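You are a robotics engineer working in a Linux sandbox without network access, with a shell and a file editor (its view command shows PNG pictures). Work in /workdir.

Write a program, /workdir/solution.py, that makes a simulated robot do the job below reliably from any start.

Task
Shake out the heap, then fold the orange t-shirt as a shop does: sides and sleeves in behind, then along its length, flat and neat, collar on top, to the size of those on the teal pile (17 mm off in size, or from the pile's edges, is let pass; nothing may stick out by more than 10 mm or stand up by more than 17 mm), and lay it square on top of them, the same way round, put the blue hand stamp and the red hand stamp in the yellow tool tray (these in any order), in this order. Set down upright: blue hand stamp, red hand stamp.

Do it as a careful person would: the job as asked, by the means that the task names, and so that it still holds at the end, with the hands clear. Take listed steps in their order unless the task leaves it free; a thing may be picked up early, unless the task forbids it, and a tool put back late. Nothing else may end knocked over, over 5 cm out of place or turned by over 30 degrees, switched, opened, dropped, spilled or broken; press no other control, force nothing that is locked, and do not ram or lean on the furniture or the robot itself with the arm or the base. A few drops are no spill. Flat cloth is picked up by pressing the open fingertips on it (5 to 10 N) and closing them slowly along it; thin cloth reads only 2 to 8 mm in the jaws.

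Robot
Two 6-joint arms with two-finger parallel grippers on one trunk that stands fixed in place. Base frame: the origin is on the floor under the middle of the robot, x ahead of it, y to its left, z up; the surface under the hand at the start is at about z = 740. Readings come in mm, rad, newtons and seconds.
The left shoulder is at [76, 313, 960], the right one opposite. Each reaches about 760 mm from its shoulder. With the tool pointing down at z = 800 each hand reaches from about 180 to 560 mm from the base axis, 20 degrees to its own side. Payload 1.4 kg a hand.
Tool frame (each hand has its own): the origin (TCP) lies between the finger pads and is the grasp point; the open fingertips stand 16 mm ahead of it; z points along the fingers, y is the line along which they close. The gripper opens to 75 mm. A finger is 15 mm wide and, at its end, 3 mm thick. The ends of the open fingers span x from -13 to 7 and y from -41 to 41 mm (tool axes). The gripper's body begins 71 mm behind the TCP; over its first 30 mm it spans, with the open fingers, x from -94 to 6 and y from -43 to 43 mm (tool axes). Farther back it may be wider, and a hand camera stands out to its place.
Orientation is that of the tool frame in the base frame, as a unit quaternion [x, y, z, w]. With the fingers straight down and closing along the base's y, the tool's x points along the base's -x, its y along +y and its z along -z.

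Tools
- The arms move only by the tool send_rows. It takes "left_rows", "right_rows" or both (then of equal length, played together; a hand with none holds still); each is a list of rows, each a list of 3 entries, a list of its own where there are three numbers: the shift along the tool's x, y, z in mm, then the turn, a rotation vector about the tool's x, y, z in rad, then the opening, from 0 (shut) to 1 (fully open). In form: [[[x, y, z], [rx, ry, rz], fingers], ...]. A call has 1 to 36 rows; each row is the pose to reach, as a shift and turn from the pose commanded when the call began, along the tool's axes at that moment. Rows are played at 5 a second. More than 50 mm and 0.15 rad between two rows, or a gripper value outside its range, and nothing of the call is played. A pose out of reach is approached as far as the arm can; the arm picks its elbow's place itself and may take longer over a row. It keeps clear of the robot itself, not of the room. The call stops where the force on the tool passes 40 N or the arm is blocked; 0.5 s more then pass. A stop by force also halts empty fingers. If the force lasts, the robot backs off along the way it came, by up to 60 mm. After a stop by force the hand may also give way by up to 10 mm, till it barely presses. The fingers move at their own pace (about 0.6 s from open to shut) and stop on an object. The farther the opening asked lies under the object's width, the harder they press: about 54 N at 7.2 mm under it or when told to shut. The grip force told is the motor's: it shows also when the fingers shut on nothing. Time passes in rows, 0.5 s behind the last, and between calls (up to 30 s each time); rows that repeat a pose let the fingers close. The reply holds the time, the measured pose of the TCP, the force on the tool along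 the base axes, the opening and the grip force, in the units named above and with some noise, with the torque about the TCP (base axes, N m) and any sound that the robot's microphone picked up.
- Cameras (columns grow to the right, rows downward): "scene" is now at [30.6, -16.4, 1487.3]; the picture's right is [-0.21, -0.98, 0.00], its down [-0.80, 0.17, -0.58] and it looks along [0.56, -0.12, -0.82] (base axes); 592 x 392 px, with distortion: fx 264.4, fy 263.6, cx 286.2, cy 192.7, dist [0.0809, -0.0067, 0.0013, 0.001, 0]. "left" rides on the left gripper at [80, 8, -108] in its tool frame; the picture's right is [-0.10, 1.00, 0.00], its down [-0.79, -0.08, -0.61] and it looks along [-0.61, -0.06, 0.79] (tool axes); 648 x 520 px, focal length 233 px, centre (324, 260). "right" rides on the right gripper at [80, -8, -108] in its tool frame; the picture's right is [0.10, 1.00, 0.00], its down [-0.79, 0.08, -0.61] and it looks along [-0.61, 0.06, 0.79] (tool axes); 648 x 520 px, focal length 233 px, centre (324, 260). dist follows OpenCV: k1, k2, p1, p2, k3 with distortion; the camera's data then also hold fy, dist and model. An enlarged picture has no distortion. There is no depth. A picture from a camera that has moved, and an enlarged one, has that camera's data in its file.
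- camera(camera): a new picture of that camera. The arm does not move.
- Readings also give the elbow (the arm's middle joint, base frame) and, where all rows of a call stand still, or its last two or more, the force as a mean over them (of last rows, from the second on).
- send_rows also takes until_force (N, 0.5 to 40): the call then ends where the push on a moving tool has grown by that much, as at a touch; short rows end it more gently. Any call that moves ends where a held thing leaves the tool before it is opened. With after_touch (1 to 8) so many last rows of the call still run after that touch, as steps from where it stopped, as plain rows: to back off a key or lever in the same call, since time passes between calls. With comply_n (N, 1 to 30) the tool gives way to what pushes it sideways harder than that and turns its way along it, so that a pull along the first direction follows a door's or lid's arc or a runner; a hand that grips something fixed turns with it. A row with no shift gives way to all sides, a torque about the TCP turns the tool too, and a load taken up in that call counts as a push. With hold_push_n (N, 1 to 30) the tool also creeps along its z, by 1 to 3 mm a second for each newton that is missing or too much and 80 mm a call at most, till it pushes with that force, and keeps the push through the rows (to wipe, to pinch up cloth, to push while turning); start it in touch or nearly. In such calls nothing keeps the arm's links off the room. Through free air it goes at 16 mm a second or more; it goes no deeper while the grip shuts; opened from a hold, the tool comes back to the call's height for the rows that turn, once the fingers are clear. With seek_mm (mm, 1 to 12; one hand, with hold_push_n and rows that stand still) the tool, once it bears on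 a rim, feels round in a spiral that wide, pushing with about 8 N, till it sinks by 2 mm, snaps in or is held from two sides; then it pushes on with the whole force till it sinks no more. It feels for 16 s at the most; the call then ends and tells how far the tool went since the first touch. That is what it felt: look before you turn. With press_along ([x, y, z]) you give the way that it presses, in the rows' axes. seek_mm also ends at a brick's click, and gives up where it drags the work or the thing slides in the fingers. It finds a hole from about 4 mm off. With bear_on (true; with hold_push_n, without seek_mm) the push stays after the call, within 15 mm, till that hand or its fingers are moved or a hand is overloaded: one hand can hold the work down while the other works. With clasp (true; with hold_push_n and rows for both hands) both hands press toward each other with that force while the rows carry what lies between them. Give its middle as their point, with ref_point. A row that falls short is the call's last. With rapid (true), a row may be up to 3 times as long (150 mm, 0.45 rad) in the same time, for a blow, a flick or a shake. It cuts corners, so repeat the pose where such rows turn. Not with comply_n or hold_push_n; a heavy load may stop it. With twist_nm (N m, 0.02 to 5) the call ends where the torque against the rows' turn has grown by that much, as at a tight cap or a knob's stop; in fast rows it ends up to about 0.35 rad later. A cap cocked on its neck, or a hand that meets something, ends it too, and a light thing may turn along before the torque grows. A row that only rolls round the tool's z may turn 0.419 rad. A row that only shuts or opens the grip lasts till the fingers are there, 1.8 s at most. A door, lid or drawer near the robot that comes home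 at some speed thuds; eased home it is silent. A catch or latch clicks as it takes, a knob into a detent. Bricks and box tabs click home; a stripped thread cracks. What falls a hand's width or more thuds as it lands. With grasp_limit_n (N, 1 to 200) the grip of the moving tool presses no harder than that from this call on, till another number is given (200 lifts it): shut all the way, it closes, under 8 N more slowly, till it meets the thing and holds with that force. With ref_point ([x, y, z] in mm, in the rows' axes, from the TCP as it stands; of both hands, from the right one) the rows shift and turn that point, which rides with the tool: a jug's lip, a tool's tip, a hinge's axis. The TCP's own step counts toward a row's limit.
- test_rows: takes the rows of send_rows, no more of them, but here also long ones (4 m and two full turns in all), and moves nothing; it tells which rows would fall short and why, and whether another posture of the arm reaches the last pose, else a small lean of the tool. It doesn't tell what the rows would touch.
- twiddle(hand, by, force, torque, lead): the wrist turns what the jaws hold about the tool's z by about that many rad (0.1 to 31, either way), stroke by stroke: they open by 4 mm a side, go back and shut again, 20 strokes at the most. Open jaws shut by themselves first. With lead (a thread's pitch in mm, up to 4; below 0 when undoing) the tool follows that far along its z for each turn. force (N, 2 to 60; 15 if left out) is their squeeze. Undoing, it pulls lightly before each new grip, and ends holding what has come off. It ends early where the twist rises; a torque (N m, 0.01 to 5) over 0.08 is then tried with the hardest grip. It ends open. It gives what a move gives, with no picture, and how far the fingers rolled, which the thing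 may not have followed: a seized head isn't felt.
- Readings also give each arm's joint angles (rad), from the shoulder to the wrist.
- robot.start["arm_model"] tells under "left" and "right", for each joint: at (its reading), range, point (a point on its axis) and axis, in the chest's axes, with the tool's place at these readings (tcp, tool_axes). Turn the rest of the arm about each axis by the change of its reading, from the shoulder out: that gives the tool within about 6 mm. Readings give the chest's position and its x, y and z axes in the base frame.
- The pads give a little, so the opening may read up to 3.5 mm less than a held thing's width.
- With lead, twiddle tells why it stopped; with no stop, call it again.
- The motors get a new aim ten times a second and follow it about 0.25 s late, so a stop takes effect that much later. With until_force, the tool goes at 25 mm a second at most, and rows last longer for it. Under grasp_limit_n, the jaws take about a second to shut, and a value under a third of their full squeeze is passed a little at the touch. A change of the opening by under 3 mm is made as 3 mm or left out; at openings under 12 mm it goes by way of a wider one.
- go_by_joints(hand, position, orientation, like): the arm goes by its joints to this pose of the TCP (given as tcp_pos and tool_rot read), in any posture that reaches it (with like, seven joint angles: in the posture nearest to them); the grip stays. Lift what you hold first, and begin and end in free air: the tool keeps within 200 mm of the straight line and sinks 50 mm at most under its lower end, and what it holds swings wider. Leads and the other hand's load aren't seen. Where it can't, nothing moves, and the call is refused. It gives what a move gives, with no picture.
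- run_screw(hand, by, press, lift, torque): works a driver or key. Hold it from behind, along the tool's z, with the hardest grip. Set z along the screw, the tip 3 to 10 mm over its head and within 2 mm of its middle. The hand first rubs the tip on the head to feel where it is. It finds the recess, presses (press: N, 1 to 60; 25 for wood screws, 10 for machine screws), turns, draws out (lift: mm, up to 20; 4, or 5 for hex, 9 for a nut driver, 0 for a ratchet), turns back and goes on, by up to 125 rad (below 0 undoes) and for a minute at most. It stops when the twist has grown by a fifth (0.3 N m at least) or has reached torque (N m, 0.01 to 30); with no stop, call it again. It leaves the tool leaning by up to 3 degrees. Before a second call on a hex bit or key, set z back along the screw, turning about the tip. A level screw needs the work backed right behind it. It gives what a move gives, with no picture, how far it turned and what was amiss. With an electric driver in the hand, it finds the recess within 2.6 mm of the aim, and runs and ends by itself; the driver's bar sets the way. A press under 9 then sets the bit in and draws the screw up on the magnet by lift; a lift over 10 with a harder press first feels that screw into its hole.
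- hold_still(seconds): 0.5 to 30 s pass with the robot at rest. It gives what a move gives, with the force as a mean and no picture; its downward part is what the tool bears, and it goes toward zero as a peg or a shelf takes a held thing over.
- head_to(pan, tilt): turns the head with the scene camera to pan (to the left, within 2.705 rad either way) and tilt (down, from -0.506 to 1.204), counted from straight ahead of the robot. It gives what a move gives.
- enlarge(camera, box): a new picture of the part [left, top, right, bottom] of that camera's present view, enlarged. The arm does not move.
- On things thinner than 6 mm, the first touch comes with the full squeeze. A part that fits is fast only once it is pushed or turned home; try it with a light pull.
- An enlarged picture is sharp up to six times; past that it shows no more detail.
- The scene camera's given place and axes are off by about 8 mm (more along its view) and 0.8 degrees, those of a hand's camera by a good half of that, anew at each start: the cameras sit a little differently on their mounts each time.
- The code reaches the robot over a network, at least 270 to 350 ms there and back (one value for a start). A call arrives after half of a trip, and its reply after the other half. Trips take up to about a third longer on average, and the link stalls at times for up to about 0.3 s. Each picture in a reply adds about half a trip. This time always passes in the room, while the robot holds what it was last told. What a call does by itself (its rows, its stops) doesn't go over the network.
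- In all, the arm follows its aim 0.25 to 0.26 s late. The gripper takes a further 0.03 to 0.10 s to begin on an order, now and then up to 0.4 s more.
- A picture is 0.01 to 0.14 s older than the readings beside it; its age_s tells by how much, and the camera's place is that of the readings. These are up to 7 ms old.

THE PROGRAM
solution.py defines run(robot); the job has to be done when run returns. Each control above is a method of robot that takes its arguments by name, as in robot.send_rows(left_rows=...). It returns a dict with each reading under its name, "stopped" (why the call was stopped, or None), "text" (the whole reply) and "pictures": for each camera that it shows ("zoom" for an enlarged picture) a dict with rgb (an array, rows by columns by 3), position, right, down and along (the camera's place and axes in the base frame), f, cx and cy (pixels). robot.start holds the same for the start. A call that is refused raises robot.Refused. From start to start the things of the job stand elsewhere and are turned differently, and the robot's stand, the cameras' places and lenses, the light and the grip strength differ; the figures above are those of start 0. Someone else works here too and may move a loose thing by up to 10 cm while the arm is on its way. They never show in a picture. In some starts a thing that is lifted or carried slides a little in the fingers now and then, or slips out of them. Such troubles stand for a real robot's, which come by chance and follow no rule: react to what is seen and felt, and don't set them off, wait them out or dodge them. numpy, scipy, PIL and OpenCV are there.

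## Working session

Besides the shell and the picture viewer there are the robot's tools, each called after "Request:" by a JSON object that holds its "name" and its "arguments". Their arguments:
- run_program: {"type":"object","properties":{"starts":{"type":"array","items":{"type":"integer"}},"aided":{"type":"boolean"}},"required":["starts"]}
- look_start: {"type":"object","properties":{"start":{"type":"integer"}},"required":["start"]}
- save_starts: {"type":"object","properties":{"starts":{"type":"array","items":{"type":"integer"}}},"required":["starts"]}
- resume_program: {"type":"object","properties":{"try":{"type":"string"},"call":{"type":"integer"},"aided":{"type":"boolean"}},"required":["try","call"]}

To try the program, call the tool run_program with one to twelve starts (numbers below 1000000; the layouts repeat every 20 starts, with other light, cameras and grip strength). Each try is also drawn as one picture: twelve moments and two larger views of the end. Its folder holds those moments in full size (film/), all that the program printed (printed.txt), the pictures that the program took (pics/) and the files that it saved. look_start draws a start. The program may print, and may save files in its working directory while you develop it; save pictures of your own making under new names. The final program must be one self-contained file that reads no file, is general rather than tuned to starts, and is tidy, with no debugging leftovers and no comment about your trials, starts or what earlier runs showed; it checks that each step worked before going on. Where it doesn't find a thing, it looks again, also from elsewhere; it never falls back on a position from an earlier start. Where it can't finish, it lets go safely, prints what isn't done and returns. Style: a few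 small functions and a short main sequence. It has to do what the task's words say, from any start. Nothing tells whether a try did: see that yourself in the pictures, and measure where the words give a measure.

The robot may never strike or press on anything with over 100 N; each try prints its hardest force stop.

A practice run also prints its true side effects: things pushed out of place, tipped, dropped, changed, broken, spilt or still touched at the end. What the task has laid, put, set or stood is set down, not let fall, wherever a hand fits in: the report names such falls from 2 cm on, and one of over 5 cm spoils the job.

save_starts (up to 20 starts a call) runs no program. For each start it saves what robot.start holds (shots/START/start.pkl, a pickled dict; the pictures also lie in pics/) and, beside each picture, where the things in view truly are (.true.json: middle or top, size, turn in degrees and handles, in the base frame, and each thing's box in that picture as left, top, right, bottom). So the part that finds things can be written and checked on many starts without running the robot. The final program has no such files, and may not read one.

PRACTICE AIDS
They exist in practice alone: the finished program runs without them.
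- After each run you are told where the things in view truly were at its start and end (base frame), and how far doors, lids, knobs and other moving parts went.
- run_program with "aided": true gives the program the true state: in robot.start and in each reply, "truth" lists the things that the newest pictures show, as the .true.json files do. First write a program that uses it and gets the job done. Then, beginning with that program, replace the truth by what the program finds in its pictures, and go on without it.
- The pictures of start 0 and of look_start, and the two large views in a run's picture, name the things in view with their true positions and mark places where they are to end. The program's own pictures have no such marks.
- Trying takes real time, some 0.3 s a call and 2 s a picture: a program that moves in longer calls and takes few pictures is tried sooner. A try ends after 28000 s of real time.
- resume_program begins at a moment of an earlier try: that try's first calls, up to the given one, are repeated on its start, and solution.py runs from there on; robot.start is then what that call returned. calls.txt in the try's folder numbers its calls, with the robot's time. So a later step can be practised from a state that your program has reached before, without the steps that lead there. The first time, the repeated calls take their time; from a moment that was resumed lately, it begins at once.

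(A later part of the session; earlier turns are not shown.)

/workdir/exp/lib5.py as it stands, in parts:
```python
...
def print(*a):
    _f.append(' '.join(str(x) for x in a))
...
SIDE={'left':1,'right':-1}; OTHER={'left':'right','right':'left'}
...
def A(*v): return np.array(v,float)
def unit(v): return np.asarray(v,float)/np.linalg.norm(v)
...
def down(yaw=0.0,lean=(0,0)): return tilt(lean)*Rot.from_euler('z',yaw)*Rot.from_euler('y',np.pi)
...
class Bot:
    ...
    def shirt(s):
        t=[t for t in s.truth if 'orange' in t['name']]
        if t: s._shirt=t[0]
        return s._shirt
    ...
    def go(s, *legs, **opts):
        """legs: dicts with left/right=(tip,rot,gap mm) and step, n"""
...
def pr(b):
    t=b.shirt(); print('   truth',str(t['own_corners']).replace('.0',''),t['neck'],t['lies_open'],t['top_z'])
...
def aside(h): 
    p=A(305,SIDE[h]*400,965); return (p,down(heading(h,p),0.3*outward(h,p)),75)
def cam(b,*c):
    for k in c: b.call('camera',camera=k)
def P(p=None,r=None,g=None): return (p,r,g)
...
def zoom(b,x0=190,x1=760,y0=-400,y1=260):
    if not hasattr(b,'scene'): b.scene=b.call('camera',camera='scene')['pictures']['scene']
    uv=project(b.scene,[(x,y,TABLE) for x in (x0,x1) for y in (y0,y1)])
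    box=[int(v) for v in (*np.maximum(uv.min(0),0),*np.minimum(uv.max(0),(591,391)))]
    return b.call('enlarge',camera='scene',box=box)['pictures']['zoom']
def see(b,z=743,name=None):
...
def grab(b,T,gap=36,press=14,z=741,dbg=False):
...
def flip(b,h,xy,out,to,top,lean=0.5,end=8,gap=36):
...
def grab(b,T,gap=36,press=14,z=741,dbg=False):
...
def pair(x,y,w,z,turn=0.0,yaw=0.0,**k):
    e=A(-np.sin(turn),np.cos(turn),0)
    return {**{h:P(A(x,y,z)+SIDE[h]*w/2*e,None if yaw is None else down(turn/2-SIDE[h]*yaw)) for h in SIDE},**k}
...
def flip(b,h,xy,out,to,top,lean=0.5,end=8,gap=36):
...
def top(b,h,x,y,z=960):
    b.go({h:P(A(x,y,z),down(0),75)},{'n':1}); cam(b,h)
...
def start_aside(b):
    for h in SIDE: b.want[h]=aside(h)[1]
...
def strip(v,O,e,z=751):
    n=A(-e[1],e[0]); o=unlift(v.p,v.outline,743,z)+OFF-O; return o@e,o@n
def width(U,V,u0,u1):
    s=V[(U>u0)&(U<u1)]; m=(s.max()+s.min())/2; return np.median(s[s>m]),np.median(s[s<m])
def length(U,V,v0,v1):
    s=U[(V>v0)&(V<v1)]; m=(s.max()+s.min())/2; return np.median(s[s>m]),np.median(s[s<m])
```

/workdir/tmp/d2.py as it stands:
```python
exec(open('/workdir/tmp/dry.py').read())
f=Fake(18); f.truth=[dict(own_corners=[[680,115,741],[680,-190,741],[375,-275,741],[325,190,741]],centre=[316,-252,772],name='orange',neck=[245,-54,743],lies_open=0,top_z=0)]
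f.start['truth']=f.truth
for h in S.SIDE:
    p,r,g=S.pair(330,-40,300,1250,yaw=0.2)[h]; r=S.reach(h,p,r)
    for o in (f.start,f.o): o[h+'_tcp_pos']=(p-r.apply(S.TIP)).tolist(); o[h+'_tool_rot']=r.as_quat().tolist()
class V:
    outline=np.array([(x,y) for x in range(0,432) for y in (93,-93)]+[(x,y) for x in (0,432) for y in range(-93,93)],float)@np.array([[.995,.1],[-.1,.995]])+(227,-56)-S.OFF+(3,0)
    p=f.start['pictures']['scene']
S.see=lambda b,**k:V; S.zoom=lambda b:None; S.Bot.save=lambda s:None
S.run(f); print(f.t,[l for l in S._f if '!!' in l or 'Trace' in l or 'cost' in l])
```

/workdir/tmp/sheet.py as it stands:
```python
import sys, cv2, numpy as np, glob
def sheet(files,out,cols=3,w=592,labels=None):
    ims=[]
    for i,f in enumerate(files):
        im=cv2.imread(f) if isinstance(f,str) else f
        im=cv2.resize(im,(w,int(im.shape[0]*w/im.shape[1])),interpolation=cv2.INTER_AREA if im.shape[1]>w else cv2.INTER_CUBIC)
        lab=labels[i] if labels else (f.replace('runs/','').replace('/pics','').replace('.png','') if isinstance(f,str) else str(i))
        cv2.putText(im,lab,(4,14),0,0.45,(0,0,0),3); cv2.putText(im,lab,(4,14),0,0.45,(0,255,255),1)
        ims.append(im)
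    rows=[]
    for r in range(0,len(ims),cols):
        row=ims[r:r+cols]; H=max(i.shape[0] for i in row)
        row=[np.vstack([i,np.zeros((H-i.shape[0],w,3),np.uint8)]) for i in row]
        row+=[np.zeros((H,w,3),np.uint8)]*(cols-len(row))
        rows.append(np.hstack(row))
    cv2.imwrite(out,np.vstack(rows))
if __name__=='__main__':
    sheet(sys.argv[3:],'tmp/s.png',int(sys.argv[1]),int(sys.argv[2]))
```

```bash
cd /workdir; R=$(ls -d runs/*|tail -1); grep -v -e cmd -e send_rows $R/log.txt; tail -14 $R/log.txt | grep cmd; python3 tmp/sheet.py 4 400 $(ls $R/pics/*left.png $R/pics/*right.png $R/pics/*zoom.png | sort | tail -4); tail -1 $R/calls.txt
```

```text
   area 79488
   truth [[616, 111, 745], [645, -41, 754], [326, -26, 752], [341, -71, 747]] [247.0, -47.0, 742.0] 0.53 772.0
frame [226.1 -50.6] [1.  0.1]
126.7315589506904 -83.72020084550438 94.73555579265206 -87.11489874154017
{'left': (np.float64(400.12494377791586), np.float64(113.7315589506904)), 'right': (np.float64(421.21499220098883), np.float64(-70.72020084550438))}
   pinch cost 0.08
   area 44352
   truth [[257, 49, 761], [219, -144, 755], [323, -31, 751], [327, -76, 747]] [238.0, -31.0, 743.0] 0.29 806.0
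    left cmd [607.  96. 719.] z [ 0.3 -0.2 -0.9] err [10.5 -9.3 27.7] F [-3.1  1.   4.4] gap 33.6 0.0
    right cmd [643. -91. 718.] z [ 0.4  0.3 -0.9] err [ 3.3 10.6 29.6] F [-2.2 -1.2  4.1] gap 31.6 0.1
    left cmd [607.  96. 719.] z [ 0.3 -0.2 -0.9] err [ 12.7 -11.2  28.3] F [-2.9  0.8  4.6] gap 2.8 7.2
    right cmd [643. -91. 718.] z [ 0.4  0.3 -0.9] err [ 5.5 12.9 29.3] F [-3.9 -1.2  4.4] gap 4.0 12.3
    left cmd [249.  44. 764.] z [ 0.1 -0.4 -0.9] err [-1.5 -6.8  1. ] F [ 1.  -0.5 -0.6] gap 2.4 5.6
    right cmd [ 266. -140.  764.] z [ 0.1  0.4 -0.9] err [-6.   3.4 -1.1] F [ 1.2 -0.2 -0.7] gap 3.8 11.8
    left cmd [305. 400. 965.] z [ 0.3  0.1 -1. ] err [-1.7 -3.4 -2.6] F [-2.5 -1.1 -2.1] gap 75.0 0.1
    right cmd [ 305. -400.  965.] z [ 0.3 -0.1 -1. ] err [-3.1  3.1 -2.8] F [-1.2  1.1 -0.7] gap 75.0 0.1
57 143.0 s enlarge
```

View /workdir/tmp/s.png

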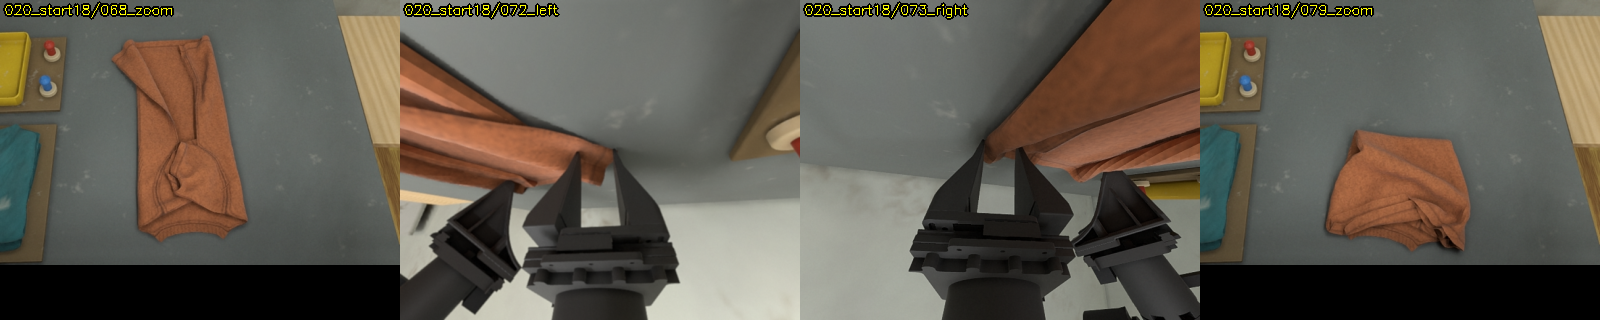

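```bash
cd /workdir; cat exp/lib5.py > solution.py; cat >> solution.py <<'EOF'
def main(b):
    W=300; tn=0.1; Y=lambda x:-55+(x-230)*tn; HO={'left':A(0,-8),'right':A(0,0)}
    for h in SIDE: b.want[h]=down(-SIDE[h]*0.2)
    def at(x,z,**k): return pair(x,Y(x),W,z,turn=tn,yaw=None,**k)
    b.go(pair(400,-50,W,1240,turn=tn,yaw=None),{'n':2},at(210,1200,step=100),at(325,1060,step=110),at(610,810,step=110),at(648,758),rapid=True)
    see(b); e=A(np.cos(tn),np.sin(tn)); n=A(-e[1],e[0]); H=A(648,Y(648))
    for h in SIDE:
        s=SIDE[h]; q=lambda u,v,z:P(A(*(H+u*e+s*v*n+HO[h]),z))
        b.go({h:q(-4,125,790)},{h:q(-8,75,800)},{h:q(-3,34,765)},{h:q(-2,24,752)},{'n':1})
        b.go({h:P(g=30)},{h:q(4,14,790),'n':2},{h:q(-30,20,880)},{h:aside(h)})
    v=see(b)
    t=b.shirt(); C=np.array(t['own_corners'])[:,:2]; N=A(*t['neck'][:2]); e=unit(H-N); n=A(-e[1],e[0]); O=N-18*e
    tips=C[2:][np.argsort(-C[2:,1])]
    for h,c in zip(SIDE,tips):
        s=SIDE[h]; p=c-s*9*n+HO[h]
        flip(b,h,p,s*n,O+100*e-s*n*24+HO[h],80,end=12,stroke=20,gap=30)
        b.go({h:aside(h)})
    v=see(b); print('frame',O,e)
    U,V=strip(v,O,e); L,R=width(U,V,380,410); L2,R2=width(U,V,60,160); print(L,R,L2,R2)
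    S0={'left':(length(U,V,L-35,L-10)[0]-12,L-13),'right':(length(U,V,R+10,R+35)[0]-12,R+13)}; print(S0)
    T={h:(O+u*e+w*n+HO[h],SIDE[h]*n+0.4*e) for h,(u,w) in S0.items()}
    Q=grab(b,T,gap=34,lift=0,z=742,side=0.08,dbg=True)
    legs=[]; m=(L2+R2)/2; hw=(L-R)/2-13
    for u,z,k in ((.02,785,.1),(.12,840,.4),(.3,875,.7),(.5,870,1),(.7,830,1),(.87,785,1),(1,764,1)):
        legs.append({h:P(A(*(T[h][0]+(O+32*e+m*n+SIDE[h]*hw*n+HO[h]-T[h][0])*u+SIDE[h]*n*(4+14*k)),z),down(tn-SIDE[h]*(0.4+1.0*k),(0.3-0.2*u,-0.4*k*SIDE[h]))) for h in SIDE})
    b.go(*legs,{'n':1})
    b.go({h:P(g=28) for h in SIDE},{**{h:P(b.cmd[h][0]+[-16,0,8],down(tn-SIDE[h]*1.4,(0.0,-0.4*SIDE[h]))) for h in SIDE},'n':3},{h:P(b.cmd[h][0]+[-10,SIDE[h]*16,120]) for h in SIDE},{h:aside(h) for h in SIDE}); v=see(b,z=755)
EOF
python3 tmp/d2.py
```

```text
65.4 ['   pinch cost 0.08']
```

Request:
{"name": "resume_program", "arguments": {"try": "013_start18", "call": 28, "aided": true}}

```text
start 18: the program ran to its end; ended at 139 s after 29 calls; force stops 0; side effects: none; picture: runs/021_start18/film.png
truly, at the start (base frame, mm): orange t-shirt middle [334.0, -258.0, 772.0], its own corners (two of the hem, then the upper outer ends) [[330.0, -179.0, 741.0], [338.0, -251.0, 741.0], [236.0, -307.0, 741.0], [411.0, -203.0, 741.0]], the middle of its top edge [312.0, -342.0, 745.0], 21% lying open; blue hand stamp middle [531.0, 231.0, 771.0], turned -87.0 degrees; tray top [576.0, 347.0, 753.0], turned -87.0 degrees; red hand stamp middle [621.0, 235.0, 771.0], turned -87.0 degrees; folded teal t-shirt middle [324.0, 314.0, 780.0], turned -87.0 degrees; folded teal t-shirt middle [318.0, 319.0, 759.0], turned -89.0 degrees; shirt pile ware board middle [321.0, 317.0, 744.0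], turned -88.0 degrees; yellow tool tray middle [576.0, 347.0, 764.0], turned -87.0 degrees; class ware board middle [577.0, 314.0, 744.0], turned -87.0 degrees
truly, at the end (base frame, mm): orange t-shirt middle [340.0, -51.0, 752.0], its own corners (two of the hem, then the upper outer ends) [[222.0, -12.0, 742.0], [272.0, -94.0, 750.0], [315.0, -15.0, 762.0], [343.0, -81.0, 747.0]], the middle of its top edge [240.0, -51.0, 744.0], 29% lying open; blue hand stamp middle [531.0, 231.0, 771.0], turned -87.0 degrees; tray top [576.0, 347.0, 753.0], turned -87.0 degrees; red hand stamp middle [621.0, 235.0, 771.0], turned -87.0 degrees; folded teal t-shirt middle [324.0, 314.0, 780.0], turned -87.0 degrees; folded teal t-shirt middle [318.0, 319.0, 759.0], turned -89.0 degrees; shirt pile ware board middle [321.0, 317.0, 744.0], turned -88.0 degrees; yellow tool tray middle [576.0, 347.0, 764.0], turned -87.0 degrees; class ware board middle [577.0, 314.0, 744.0], turned -87.0 degrees
```

```bash
cd /workdir; R=$(ls -d runs/*|tail -1); grep -v -e cmd -e send_rows $R/log.txt; tail -14 $R/log.txt | grep cmd; python3 tmp/sheet.py 4 400 $(ls $R/see*png); tail -1 $R/calls.txt
```

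```text
   area 155840
   truth [[634, 132, 775], [659, -158, 778], [341, -278, 749], [294, 190, 743]] [238.0, -57.0, 742.0] 0.99 787.0
   area 113824
   truth [[654, 20, 758], [652, -50, 760], [386, -248, 750], [348, 188, 743]] [247.0, -50.0, 742.0] 0.75 768.0
   area 79256
   truth [[648, 9, 755], [640, -16, 753], [336, -10, 763], [352, -78, 747]] [248.0, -49.0, 742.0] 0.53 773.0
frame [229.1 -51.6] [1.  0.1]
92.27139363806843 -77.16857602719956 98.86676848151845 -89.25100797504386
{'left': (np.float64(423.4615589291357), np.float64(79.27139363806843)), 'right': (np.float64(422.997303493228), np.float64(-64.16857602719956))}
   pinch cost 0.08
   area 43216
   truth [[222, -12, 742], [272, -94, 750], [315, -15, 762], [343, -81, 747]] [240.0, -51.0, 744.0] 0.29 781.0
    left cmd [626.  61. 719.] z [ 0.4 -0.3 -0.9] err [19.9 -1.8 30.8] F [-2.   0.8  3.6] gap 34.4 0.1
    right cmd [640. -80. 718.] z [ 0.4  0.3 -0.9] err [15.7  0.5 29.5] F [-2.8 -1.1  4. ] gap 34.6 0.1
    left cmd [626.  61. 719.] z [ 0.4 -0.3 -0.9] err [18.9 -5.7 31.6] F [-3.5  1.2  3.5] gap 2.0 56.1
    right cmd [640. -80. 718.] z [ 0.4  0.3 -0.9] err [14.9  3.8 29.4] F [-3.7 -1.3  4. ] gap 3.0 56.2
    left cmd [252.  37. 764.] z [ 0.1 -0.4 -0.9] err [  8.5 -15.8   6. ] F [ 1.2 -2.1  0.8] gap 2.0 55.7
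    right cmd [ 269. -133.  764.] z [ 0.1  0.4 -0.9] err [ 5.3 13.6  3.5] F [0.6 0.  0.2] gap 2.8 55.9
    left cmd [305. 400. 965.] z [ 0.3  0.1 -1. ] err [ 1.3 -0.5  0.6] F [-2.  -1.7 -1.2] gap 75.0 0.0
    right cmd [ 305. -400.  965.] z [ 0.3 -0.1 -1. ] err [-0.3  5.8  1.1] F [-0.8  1.3 -1.4] gap 74.6 0.0
57 138.5 s enlarge
```

View /workdir/tmp/s.png

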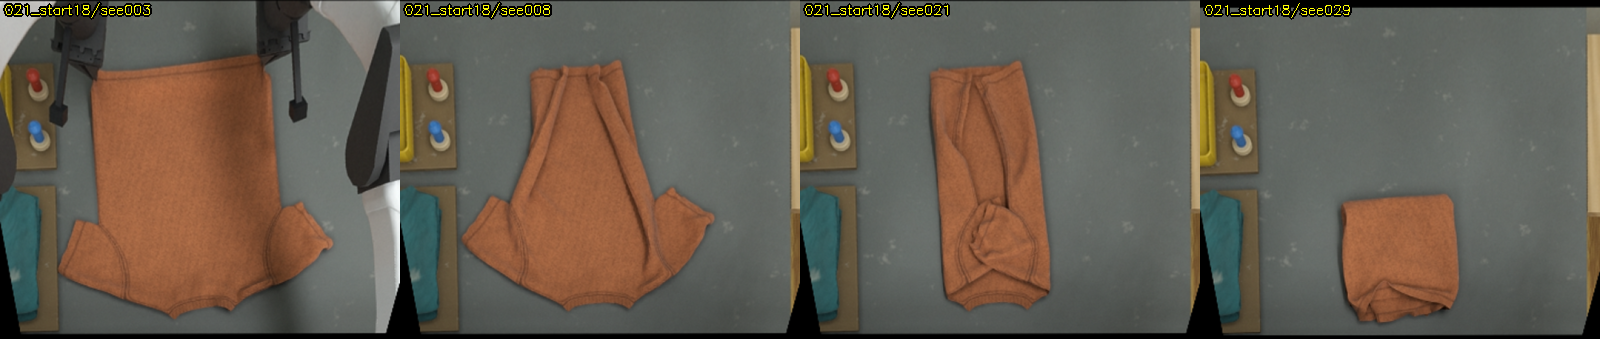

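```bash
cd /workdir; cat > tmp/crop.py <<'EOF'
"""crop.py: picture files -> enlarged crops round the orange cloth, in tmp/o.png"""
import sys,cv2,numpy as np
sys.path.insert(0,'/workdir')
out=[];S=int(sys.argv[1])
for f in sys.argv[2:]:
    im=cv2.imread(f); b,g,r=[im[...,i].astype(float)+4 for i in range(3)]
    m=((np.log(r/g)>0.3)&(np.log(r/g)>np.log(g/b))&(np.log(r/g)<0.9)&(r>50)).astype(np.uint8)
    n,lab,st,_=cv2.connectedComponentsWithStats(cv2.morphologyEx(m,cv2.MORPH_OPEN,np.ones((3,3))))
    x,y,w,h=st[1+st[1:,4].argmax(),:4] if n>1 else (0,0,*im.shape[1::-1]); s=max(w,h)*1.25
    M=np.array([[S/s,0,S/2-(x+w/2)*S/s],[0,S/s,S/2-(y+h/2)*S/s]])
    c=cv2.warpAffine(im,M,(S,S),flags=cv2.INTER_CUBIC); cv2.putText(c,f.split('/')[1][:12]+' '+f.split('/')[-1][:7],(2,12),0,.4,(0,255,255),1); out.append(c)
k=max(1,1600//S)
while len(out)>k and len(out)%k: out.append(out[0]*0)
cv2.imwrite('tmp/o.png',np.vstack([np.hstack(out[i:i+k]) for i in range(0,len(out),k)]))
EOF
python3 tmp/crop.py 520 $(ls runs/021_start18/pics/*zoom.png | tail -2) $(ls runs/021_start18/film/1[01]*)| head
```

```text
(no output)
```

View /workdir/tmp/o.png

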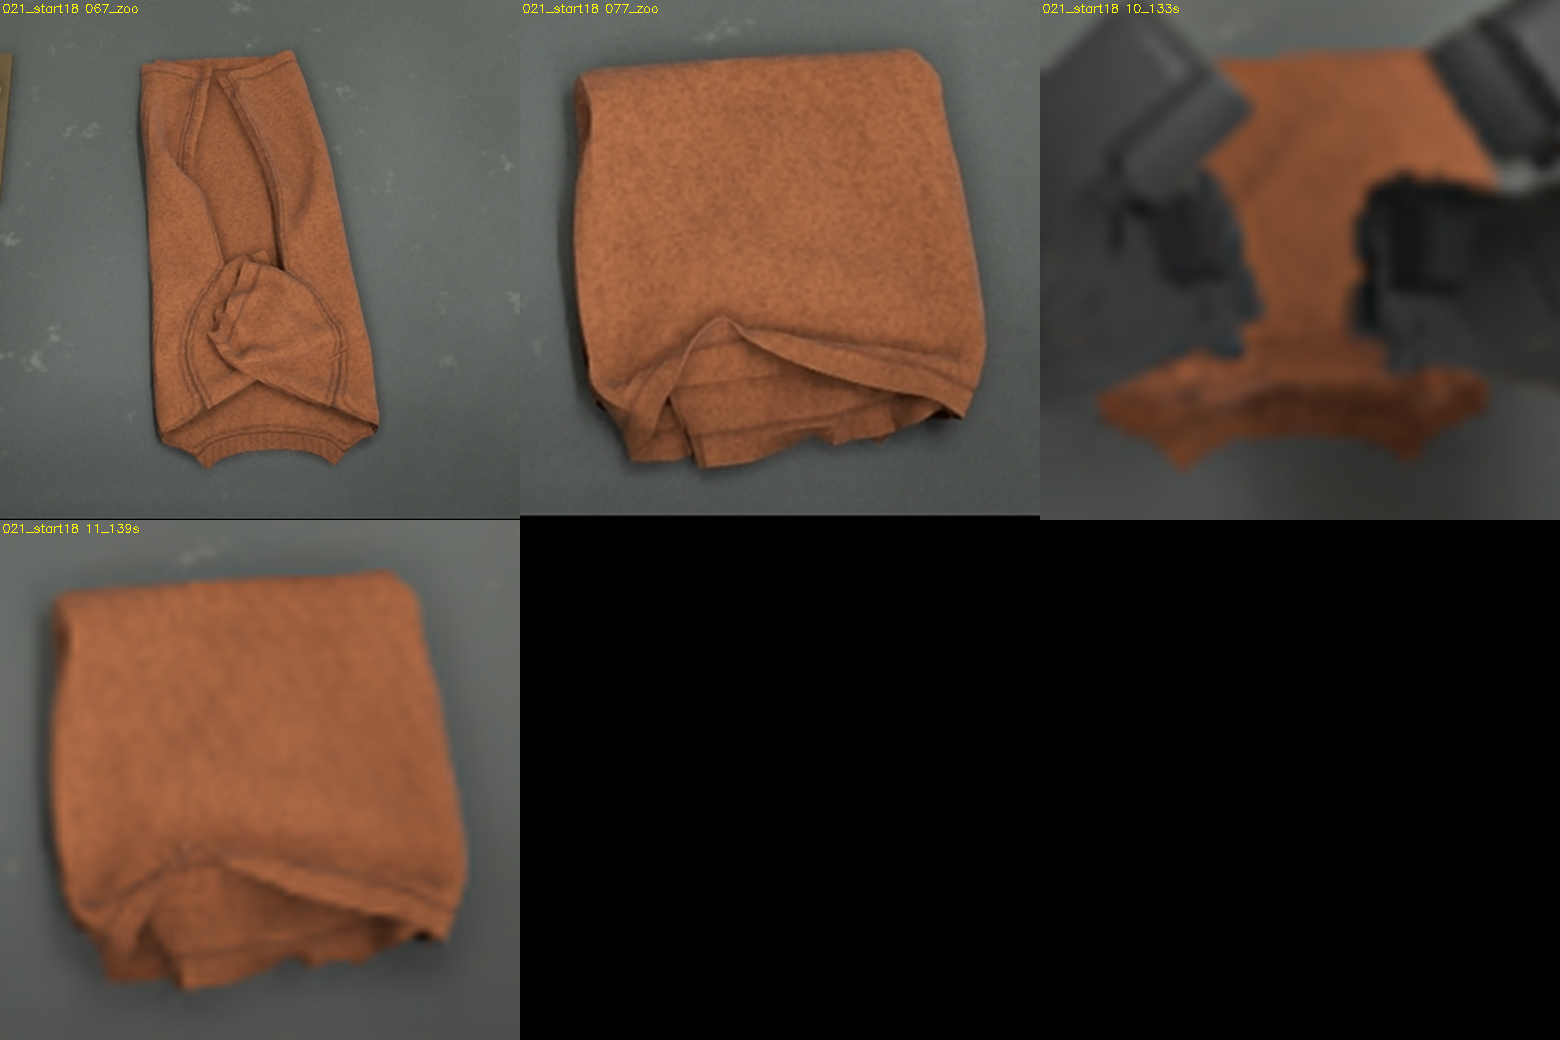

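```bash
cd /workdir; cat exp/lib5.py > solution.py; cat >> solution.py <<'EOF'
def main(b):
    start_aside(b); HO={'left':A(0,-8),'right':A(0,0)}; O=A(229,-52); e=A(np.cos(.08),np.sin(.08)); n=A(-e[1],e[0])
    v=see(b,z=743); U,V=strip(v,O,e,762); L,R=width(U,V,150,200); F=length(U,V,-60,60)[0]; print(L,R,F)
    T={h:(O+(F-14)*e+w*n+HO[h],SIDE[h]*0.55*n+e) for h,w in (('left',L-18),('right',R+18))}
    Q=grab(b,T,gap=46,lift=0,z=742,dbg=True); W=L-R-36+6
    def at(x,y,z,turn=0.05,**k): return {**{h:P(A(x-SIDE[h]*W/2*np.sin(turn),y+SIDE[h]*W/2,z)+[*HO[h],0],down(turn-SIDE[h]*1.15,(0.1,-0.4*SIDE[h]))) for h in SIDE},**k}
    c=O+(F-14)*e+(L+R)/2*n
    b.go(at(c[0]-10,c[1],800,.08),at(c[0]-70,c[1],900,.08),at(c[0]-130,c[1],990,.08),at(c[0]-130,c[1],1050,.08),{'n':1}); cam(b,'scene'); pr(b)
    b.go(at(420,314,1050,step=35),at(462,314,1040,step=25),at(462,314,985,step=25),{'n':1}); cam(b,'scene'); pr(b)
    b.go(at(400,314,960,step=25),at(300,314,885,step=25),at(245,314,828,step=25),at(226,314,812,step=25),{'n':1}); cam(b,'scene')
    b.go({h:P(g=34) for h in SIDE},{**{h:P(b.cmd[h][0]+[-14,0,14]) for h in SIDE},'n':3},{h:P(b.cmd[h][0]+[-10,SIDE[h]*16,140]) for h in SIDE},{'right':aside('right'),'left':P(A(300,520,1000),down(0.3))})
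    zoom(b,190,480,170,470); pr(b); print(b.shirt()); top(b,'left',360,314,980)
EOF
python3 tmp/d2.py
```

```text
call 2 right row 1 [624. -95. 718.] plate 375 cam z 760 margin 0.12
call 2 right row 2 [624. -95. 718.] plate 375 cam z 760 margin 0.12
call 2 right row 3 [624. -95. 718.] plate 375 cam z 760 margin 0.12
call 5 right row 0 [624. -95. 718.] plate 375 cam z 760 margin 0.12
call 5 right row 1 [624. -95. 718.] plate 375 cam z 760 margin 0.12
24.700000000000003 ['   pinch cost 0.36', 'Traceback (most recent call last):\n  File "/workdir/solution.py", line 106, in run\n    try: main(b)\n         ~~~~^^^\n  File "/workdir/solution.py", line 361, in main\n    zoom(b,190,480,170,470); pr(b); print(b.shirt()); top(b,\'left\',360,314,980)\n    ~~~~^^^^^^^^^^^^^^^^^^^\nTypeError: <lambda>() takes 1 positional argument but 5 were given\n']
```

Request:
{"name": "resume_program", "arguments": {"try": "021_start18", "call": 57, "aided": true}}

```text
start 18: the program ran to its end; ended at 176 s after 17 calls; force stops 0; side effects: none; picture: runs/022_start18/film.png
truly, at the start (base frame, mm): orange t-shirt middle [334.0, -258.0, 772.0], its own corners (two of the hem, then the upper outer ends) [[330.0, -179.0, 741.0], [338.0, -251.0, 741.0], [236.0, -307.0, 741.0], [411.0, -203.0, 741.0]], the middle of its top edge [312.0, -342.0, 745.0], 21% lying open; blue hand stamp middle [531.0, 231.0, 771.0], turned -87.0 degrees; tray top [576.0, 347.0, 753.0], turned -87.0 degrees; red hand stamp middle [621.0, 235.0, 771.0], turned -87.0 degrees; folded teal t-shirt middle [324.0, 314.0, 780.0], turned -87.0 degrees; folded teal t-shirt middle [318.0, 319.0, 759.0], turned -89.0 degrees; shirt pile ware board middle [321.0, 317.0, 744.0], turned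 -88.0 degrees; yellow tool tray middle [576.0, 347.0, 764.0], turned -87.0 degrees; class ware board middle [577.0, 314.0, 744.0], turned -87.0 degrees
truly, at the end (base frame, mm): orange t-shirt middle [298.0, 299.0, 800.0], its own corners (two of the hem, then the upper outer ends) [[389.0, 396.0, 796.0], [392.0, 199.0, 771.0], [338.0, 321.0, 795.0], [324.0, 280.0, 812.0]], the middle of its top edge [406.0, 327.0, 796.0], 30% lying open; blue hand stamp middle [531.0, 231.0, 771.0], turned -87.0 degrees; tray top [576.0, 347.0, 753.0], turned -87.0 degrees; red hand stamp middle [621.0, 235.0, 771.0], turned -87.0 degrees; folded teal t-shirt middle [324.0, 314.0, 780.0], turned -87.0 degrees; folded teal t-shirt middle [318.0, 319.0, 759.0], turned -90.0 degrees; shirt pile ware board middle [321.0, 317.0, 744.0], turned -88.0 degrees; yellow tool tray middle [576.0, 347.0, 764.0], turned -87.0 degrees; class ware board middle [577.0, 314.0, 744.0], turned -87.0 degrees
```

```bash
cd /workdir; sed -i 's/S.zoom=lambda b:None/S.zoom=lambda *a:None/' tmp/d2.py; R=$(ls -d runs/*|tail -1); grep -v -e send_rows $R/log.txt; python3 tmp/crop.py 400 $(ls $R/pics/*.png | tail -7); tail -1 $R/calls.txt
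```

```text
   area 44676
   truth [[222, -12, 742], [272, -94, 750], [315, -15, 762], [343, -81, 747]] [240.0, -51.0, 744.0] 0.29 781.0
93.48199142511241 -77.78534412820723 200.0103948330713
   pinch cost 0.29
    left cmd [408.  30. 753.] z [ 0.1 -0.2 -1. ] err [5.9 2.5 6.1] F [ 1.8 -0.6  1.6] gap 46.0 0.0
    right cmd [419. -97. 756.] z [ 0.3  0.6 -0.8] err [ 7.2 -7.8  2.1] F [0.9 0.4 0.7] gap 45.6 0.0
    left cmd [402.  29. 728.] z [ 0.1 -0.2 -1. ] err [11.9  1.7 21.5] F [ 0.2  2.  12.2] gap 45.8 0.0
    right cmd [412. -91. 732.] z [ 0.3  0.6 -0.8] err [20.9 -1.2 20.2] F [-0.8 -1.7  7.2] gap 45.6 0.1
    left cmd [402.  29. 728.] z [ 0.1 -0.2 -1. ] err [ 8.1 -4.3 21.2] F [-0.5  0.2  8.8] gap 6.0 55.8
    right cmd [412. -91. 732.] z [ 0.3  0.6 -0.8] err [17.6  4.4 19.3] F [-0.9 -0.8  6.5] gap 7.4 15.7
    left cmd [ 278.   33. 1050.] z [ 0.1 -0.4 -0.9] err [ 6.9 -1.3 -0.7] F [-1.9  0.9 -2.5] gap 6.0 55.9
    right cmd [ 289. -100. 1050.] z [ 0.1  0.4 -0.9] err [ 2.9 -0.8 -0. ] F [-1.   0.1 -1.3] gap 7.2 15.1
   truth [[273, 40, 852], [282, -127, 883], [277, -28, 923], [297, -64, 948]] [304.0, -34.0, 858.0] 0.1 1072.0
    left cmd [458. 377. 985.] z [ 0.2 -0.4 -0.9] err [1.8 1.6 4.1] F [-0.7 -0.9 -0.1] gap 6.0 56.5
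    right cmd [466. 243. 985.] z [ 0.4  0.8 -0.5] err [ 1.5 -4.5  2.8] F [-3.7 -3.6 -1.1] gap 7.2 14.7
   truth [[439, 386, 793], [460, 228, 797], [462, 327, 858], [475, 288, 881]] [492.0, 328.0, 795.0] 0.1 1009.0
    left cmd [222. 377. 812.] z [ 0.1 -0.4 -0.9] err [ 3.3 -2.3  1.7] F [2.6 1.4 0.6] gap 6.0 56.0
    right cmd [230. 243. 812.] z [ 0.1  0.4 -0.9] err [8.8 1.2 2.7] F [2.7 4.  1.2] gap 7.2 14.7
    left cmd [ 300.  520. 1000.] z [ 0.  0. -1.] err [-0.9 -3.6  2.5] F [ 0.4 -0.6  0. ] gap 33.8 0.1
    right cmd [ 305. -400.  965.] z [ 0.3 -0.1 -1. ] err [-2.2 -4.4 -0.2] F [-1.2  0.7 -1.1] gap 74.6 0.0
   truth [[389, 396, 796], [392, 199, 771], [338, 321, 795], [324, 280, 812]] [406.0, 327.0, 796.0] 0.3 826.0
{'name': 'orange t-shirt', 'centre': [298.0, 299.0, 800.0], 'corners': [[213.0, 199.0, 804.0], [390.0, 190.0, 757.0], [391.0, 407.0, 796.0], [202.0, 383.0, 812.0]], 'top_z': 826.0, 'own_corners': [[389.0, 396.0, 796.0], [392.0, 199.0, 771.0], [338.0, 321.0, 795.0], [324.0, 280.0, 812.0]], 'lies_open': 0.3, 'neck': [406.0, 327.0, 796.0]}
    left cmd [360. 314. 980.] z [ 0.  0. -1.] err [-1.3 -0.6  4.1] F [-0.9 -0.8  0. ] gap 74.6 0.0
74 175.3 s camera
```

View /workdir/tmp/o.png

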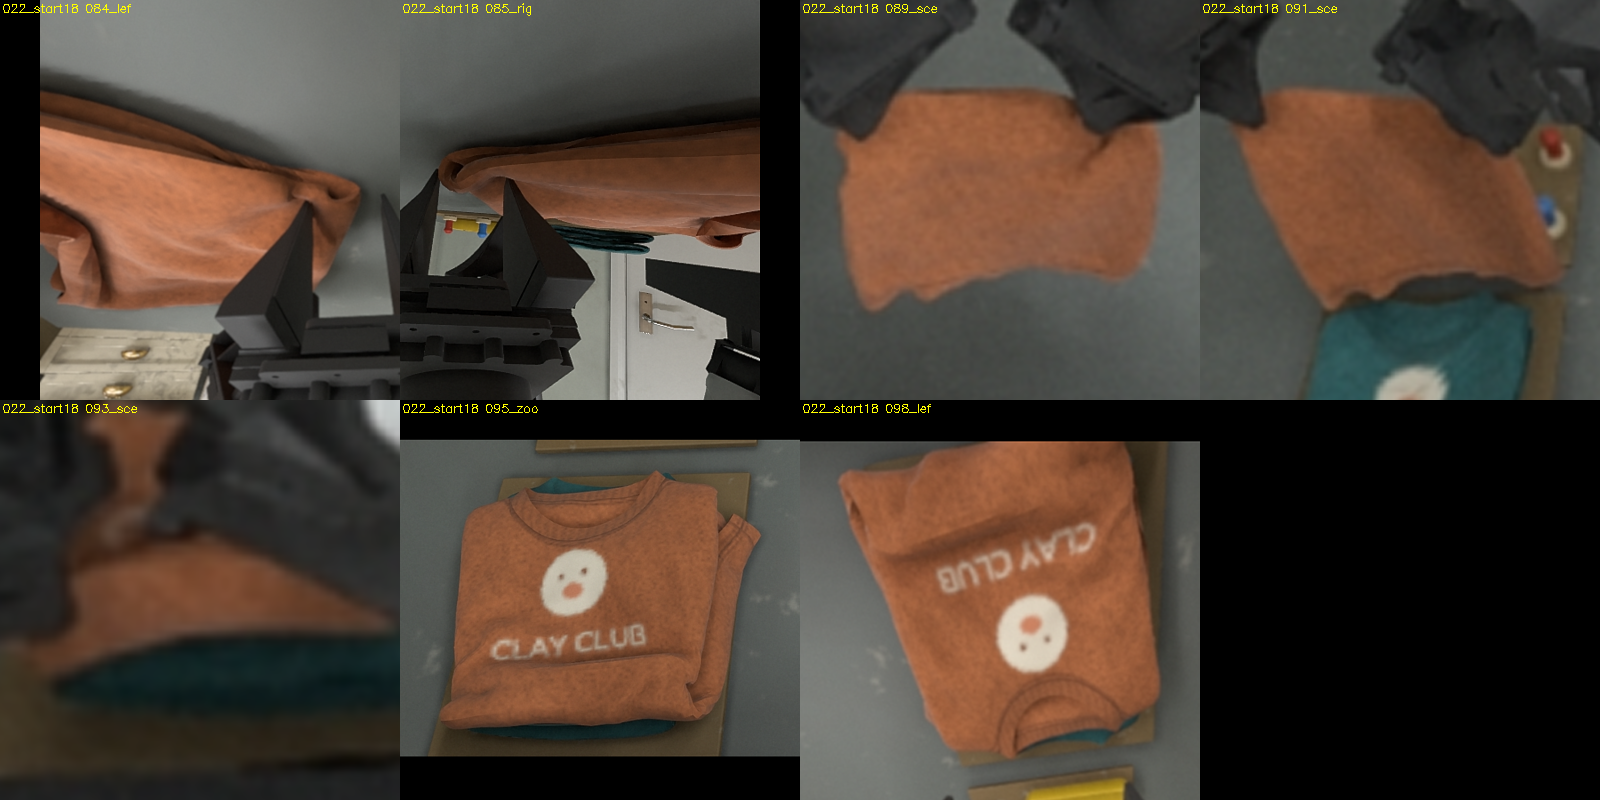

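```bash
cd /workdir; cat exp/lib5.py > solution.py; cat >> solution.py <<'EOF'
def main(b):
    start_aside(b); HO={'left':A(0,-8),'right':A(0,0)}; O=A(222,-52); e=A(np.cos(.06),np.sin(.06)); n=A(-e[1],e[0])
    v=see(b,z=743); U,V=strip(v,O,e,755); L,R=width(U,V,60,110); print(L,R)
    T={h:(O+42*e+w*n+HO[h],SIDE[h]*0.5*n-e) for h,w in (('left',L-20),('right',R+20))}
    Q=grab(b,T,gap=54,lift=0,z=742,dbg=True); W=L-R-40+16
    def at(x,y,z,turn=0.05,yaw=1.5,**k): return {**{h:P(A(x-SIDE[h]*W/2*np.sin(turn),y+SIDE[h]*W/2,z)+[*HO[h],0],down(turn-SIDE[h]*yaw,(0.0,-0.4*SIDE[h]))) for h in SIDE},**k}
    c=O+42*e+(L+R)/2*n
    b.go(at(c[0]+10,c[1],800,.06,1.9),at(c[0]+70,c[1],890,.06,1.7),at(c[0]+130,c[1],970,.06),at(c[0]+130,c[1],1040,.06),{'n':1}); cam(b,'scene'); pr(b)
    b.go(at(270,314,1040,yaw=1.1,step=35),at(205,314,1020,yaw=1.1,step=25),at(205,314,975,yaw=1.1,step=25),{'n':1}); cam(b,'scene'); pr(b)
    b.go(at(240,314,955,yaw=1.1,step=25),at(310,314,900,yaw=1.2,step=25),at(380,314,828,yaw=1.3,step=25),at(400,314,810,yaw=1.3,step=25),{'n':1}); cam(b,'scene')
    b.go({h:P(g=34) for h in SIDE},{**{h:P(b.cmd[h][0]+[25,0,8]) for h in SIDE},'n':3},{h:P(b.cmd[h][0]+[25,SIDE[h]*16,140]) for h in SIDE},{'right':aside('right'),'left':P(A(300,520,1000),down(0.3))})
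    zoom(b,190,480,170,470); pr(b); print(b.shirt()); top(b,'left',360,314,980)
EOF
python3 tmp/d2.py
```

```text
29.6 ['   pinch cost 0.29']
```

Request:
{"name": "resume_program", "arguments": {"try": "021_start18", "call": 57, "aided": true}}

```text
start 18: the program ran to its end; ended at 181 s after 17 calls; force stops 0; side effects: none; picture: runs/023_start18/film.png
truly, at the start (base frame, mm): orange t-shirt middle [334.0, -258.0, 772.0], its own corners (two of the hem, then the upper outer ends) [[330.0, -179.0, 741.0], [338.0, -251.0, 741.0], [236.0, -307.0, 741.0], [411.0, -203.0, 741.0]], the middle of its top edge [312.0, -342.0, 745.0], 21% lying open; blue hand stamp middle [531.0, 231.0, 771.0], turned -87.0 degrees; tray top [576.0, 347.0, 753.0], turned -87.0 degrees; red hand stamp middle [621.0, 235.0, 771.0], turned -87.0 degrees; folded teal t-shirt middle [324.0, 314.0, 780.0], turned -87.0 degrees; folded teal t-shirt middle [318.0, 319.0, 759.0], turned -89.0 degrees; shirt pile ware board middle [321.0, 317.0, 744.0], turned -88.0 degrees; yellow tool tray middle [576.0, 347.0, 764.0], turned -87.0 degrees; class ware board middle [577.0, 314.0, 744.0], turned -87.0 degrees
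truly, at the end (base frame, mm): orange t-shirt middle [331.0, 321.0, 808.0], its own corners (two of the hem, then the upper outer ends) [[384.0, 339.0, 827.0], [390.0, 250.0, 824.0], [319.0, 327.0, 795.0], [311.0, 293.0, 813.0]], the middle of its top edge [352.0, 366.0, 827.0], 26% lying open; blue hand stamp middle [531.0, 231.0, 771.0], turned -87.0 degrees; tray top [576.0, 347.0, 753.0], turned -87.0 degrees; red hand stamp middle [621.0, 235.0, 771.0], turned -87.0 degrees; folded teal t-shirt middle [324.0, 314.0, 780.0], turned -87.0 degrees; folded teal t-shirt middle [318.0, 319.0, 759.0], turned -89.0 degrees; shirt pile ware board middle [321.0, 317.0, 744.0], turned -88.0 degrees; yellow tool tray middle [576.0, 347.0, 764.0], turned -87.0 degrees; class ware board middle [577.0, 314.0, 744.0], turned -87.0 degrees
```

```bash
cd /workdir; R=$(ls -d runs/*|tail -1); grep -v -e send_rows $R/log.txt | cut -c1-300; python3 tmp/crop.py 400 $(ls $R/pics/*.png | tail -7); tail -1 $R/calls.txt
```

```text
   area 44704
   truth [[222, -12, 742], [272, -94, 750], [315, -15, 762], [343, -81, 747]] [240.0, -51.0, 744.0] 0.29 781.0
103.49645761736647 -103.00794330783324
   pinch cost 0.21
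    left cmd [259.  26. 752.] z [-0. -0. -1.] err [ 6.3 -0.2  7.4] F [0.8 0.1 1.5] gap 54.0 0.0
    right cmd [ 269. -132.  756.] z [-0.3  0.6 -0.8] err [ 2.3 -5.9  2.3] F [0.5 0.4 0.8] gap 53.6 0.0
    left cmd [253.  28. 732.] z [-0. -0. -1.] err [10.2 -1.8 13.7] F [0.1 0.5 6. ] gap 54.0 0.0
    right cmd [ 266. -129.  739.] z [-0.3  0.6 -0.8] err [ 6.8 -1.1 12.1] F [-0.6 -2.5  8.7] gap 53.6 0.1
    left cmd [253.  28. 732.] z [-0. -0. -1.] err [15.4 -6.4 13.2] F [0.6 0.1 6. ] gap 7.6 9.6
    right cmd [ 266. -129.  739.] z [-0.3  0.6 -0.8] err [17.   6.9 12.5] F [ 0.6 -0.9  7. ] gap 4.6 55.7
    left cmd [ 388.   34. 1040.] z [ 0.  -0.4 -0.9] err [ 6.  -5.2  0.5] F [-2.5  0.2 -2.4] gap 4.6 56.5
    right cmd [ 399. -140. 1040.] z [ 0.   0.4 -0.9] err [ 1.8  3.5 -3.4] F [-2.3 -0.2 -2.8] gap 4.4 56.4
   truth [[364, -4, 1037], [375, -109, 1024], [425, -28, 976], [374, -49, 941]] [367.0, 13.0, 1000.0] 0.15 1075.0
    left cmd [200. 397. 975.] z [ 0.2 -0.3 -0.9] err [ 1.5 -7.1  4.8] F [-0.6 -0.9 -0.7] gap 4.4 56.0
    right cmd [210. 223. 975.] z [ 0.   0.5 -0.9] err [5.4 4.5 8.4] F [-1.3 -1.6 -1.4] gap 4.4 55.7
   truth [[181, 350, 975], [190, 258, 973], [240, 343, 897], [196, 307, 884]] [184.0, 366.0, 937.0] 0.13 1016.0
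    left cmd [395. 397. 810.] z [ 0.  -0.4 -0.9] err [-13.1  -5.    2.9] F [-3.2 -2.9  2.3] gap 4.4 56.1
    right cmd [405. 223. 810.] z [ 0.1  0.6 -0.8] err [-3.3  4.  10.4] F [-4.4 -2.7  0.2] gap 4.4 56.2
    left cmd [ 300.  520. 1000.] z [ 0.  0. -1.] err [ 0.5 -1.3 -3.5] F [1.7 1.9 1. ] gap 34.4 0.1
    right cmd [ 305. -400.  965.] z [ 0.3 -0.1 -1. ] err [-1.2 -6.3  0.7] F [ 0.1  0.2 -1.4] gap 74.4 0.1
   truth [[384, 339, 827], [390, 250, 824], [319, 327, 795], [311, 293, 813]] [352.0, 366.0, 827.0] 0.26 852.0
{'name': 'orange t-shirt', 'centre': [331.0, 321.0, 808.0], 'corners': [[425.0, 208.0, 811.0], [415.0, 402.0, 808.0], [291.0, 422.0, 809.0], [242.0, 239.0, 801.0]], 'top_z': 852.0, 'own_corners': [[384.0, 339.0, 827.0], [390.0, 250.0, 824.0], [319.0, 327.0, 795.0], [311.0, 293.0, 813.0]], 'lies_open
    left cmd [360. 314. 980.] z [ 0.  0. -1.] err [-1.1 -0.   3.6] F [-2.5 -0.4 -0.9] gap 74.4 0.1
74 180.2 s camera
```

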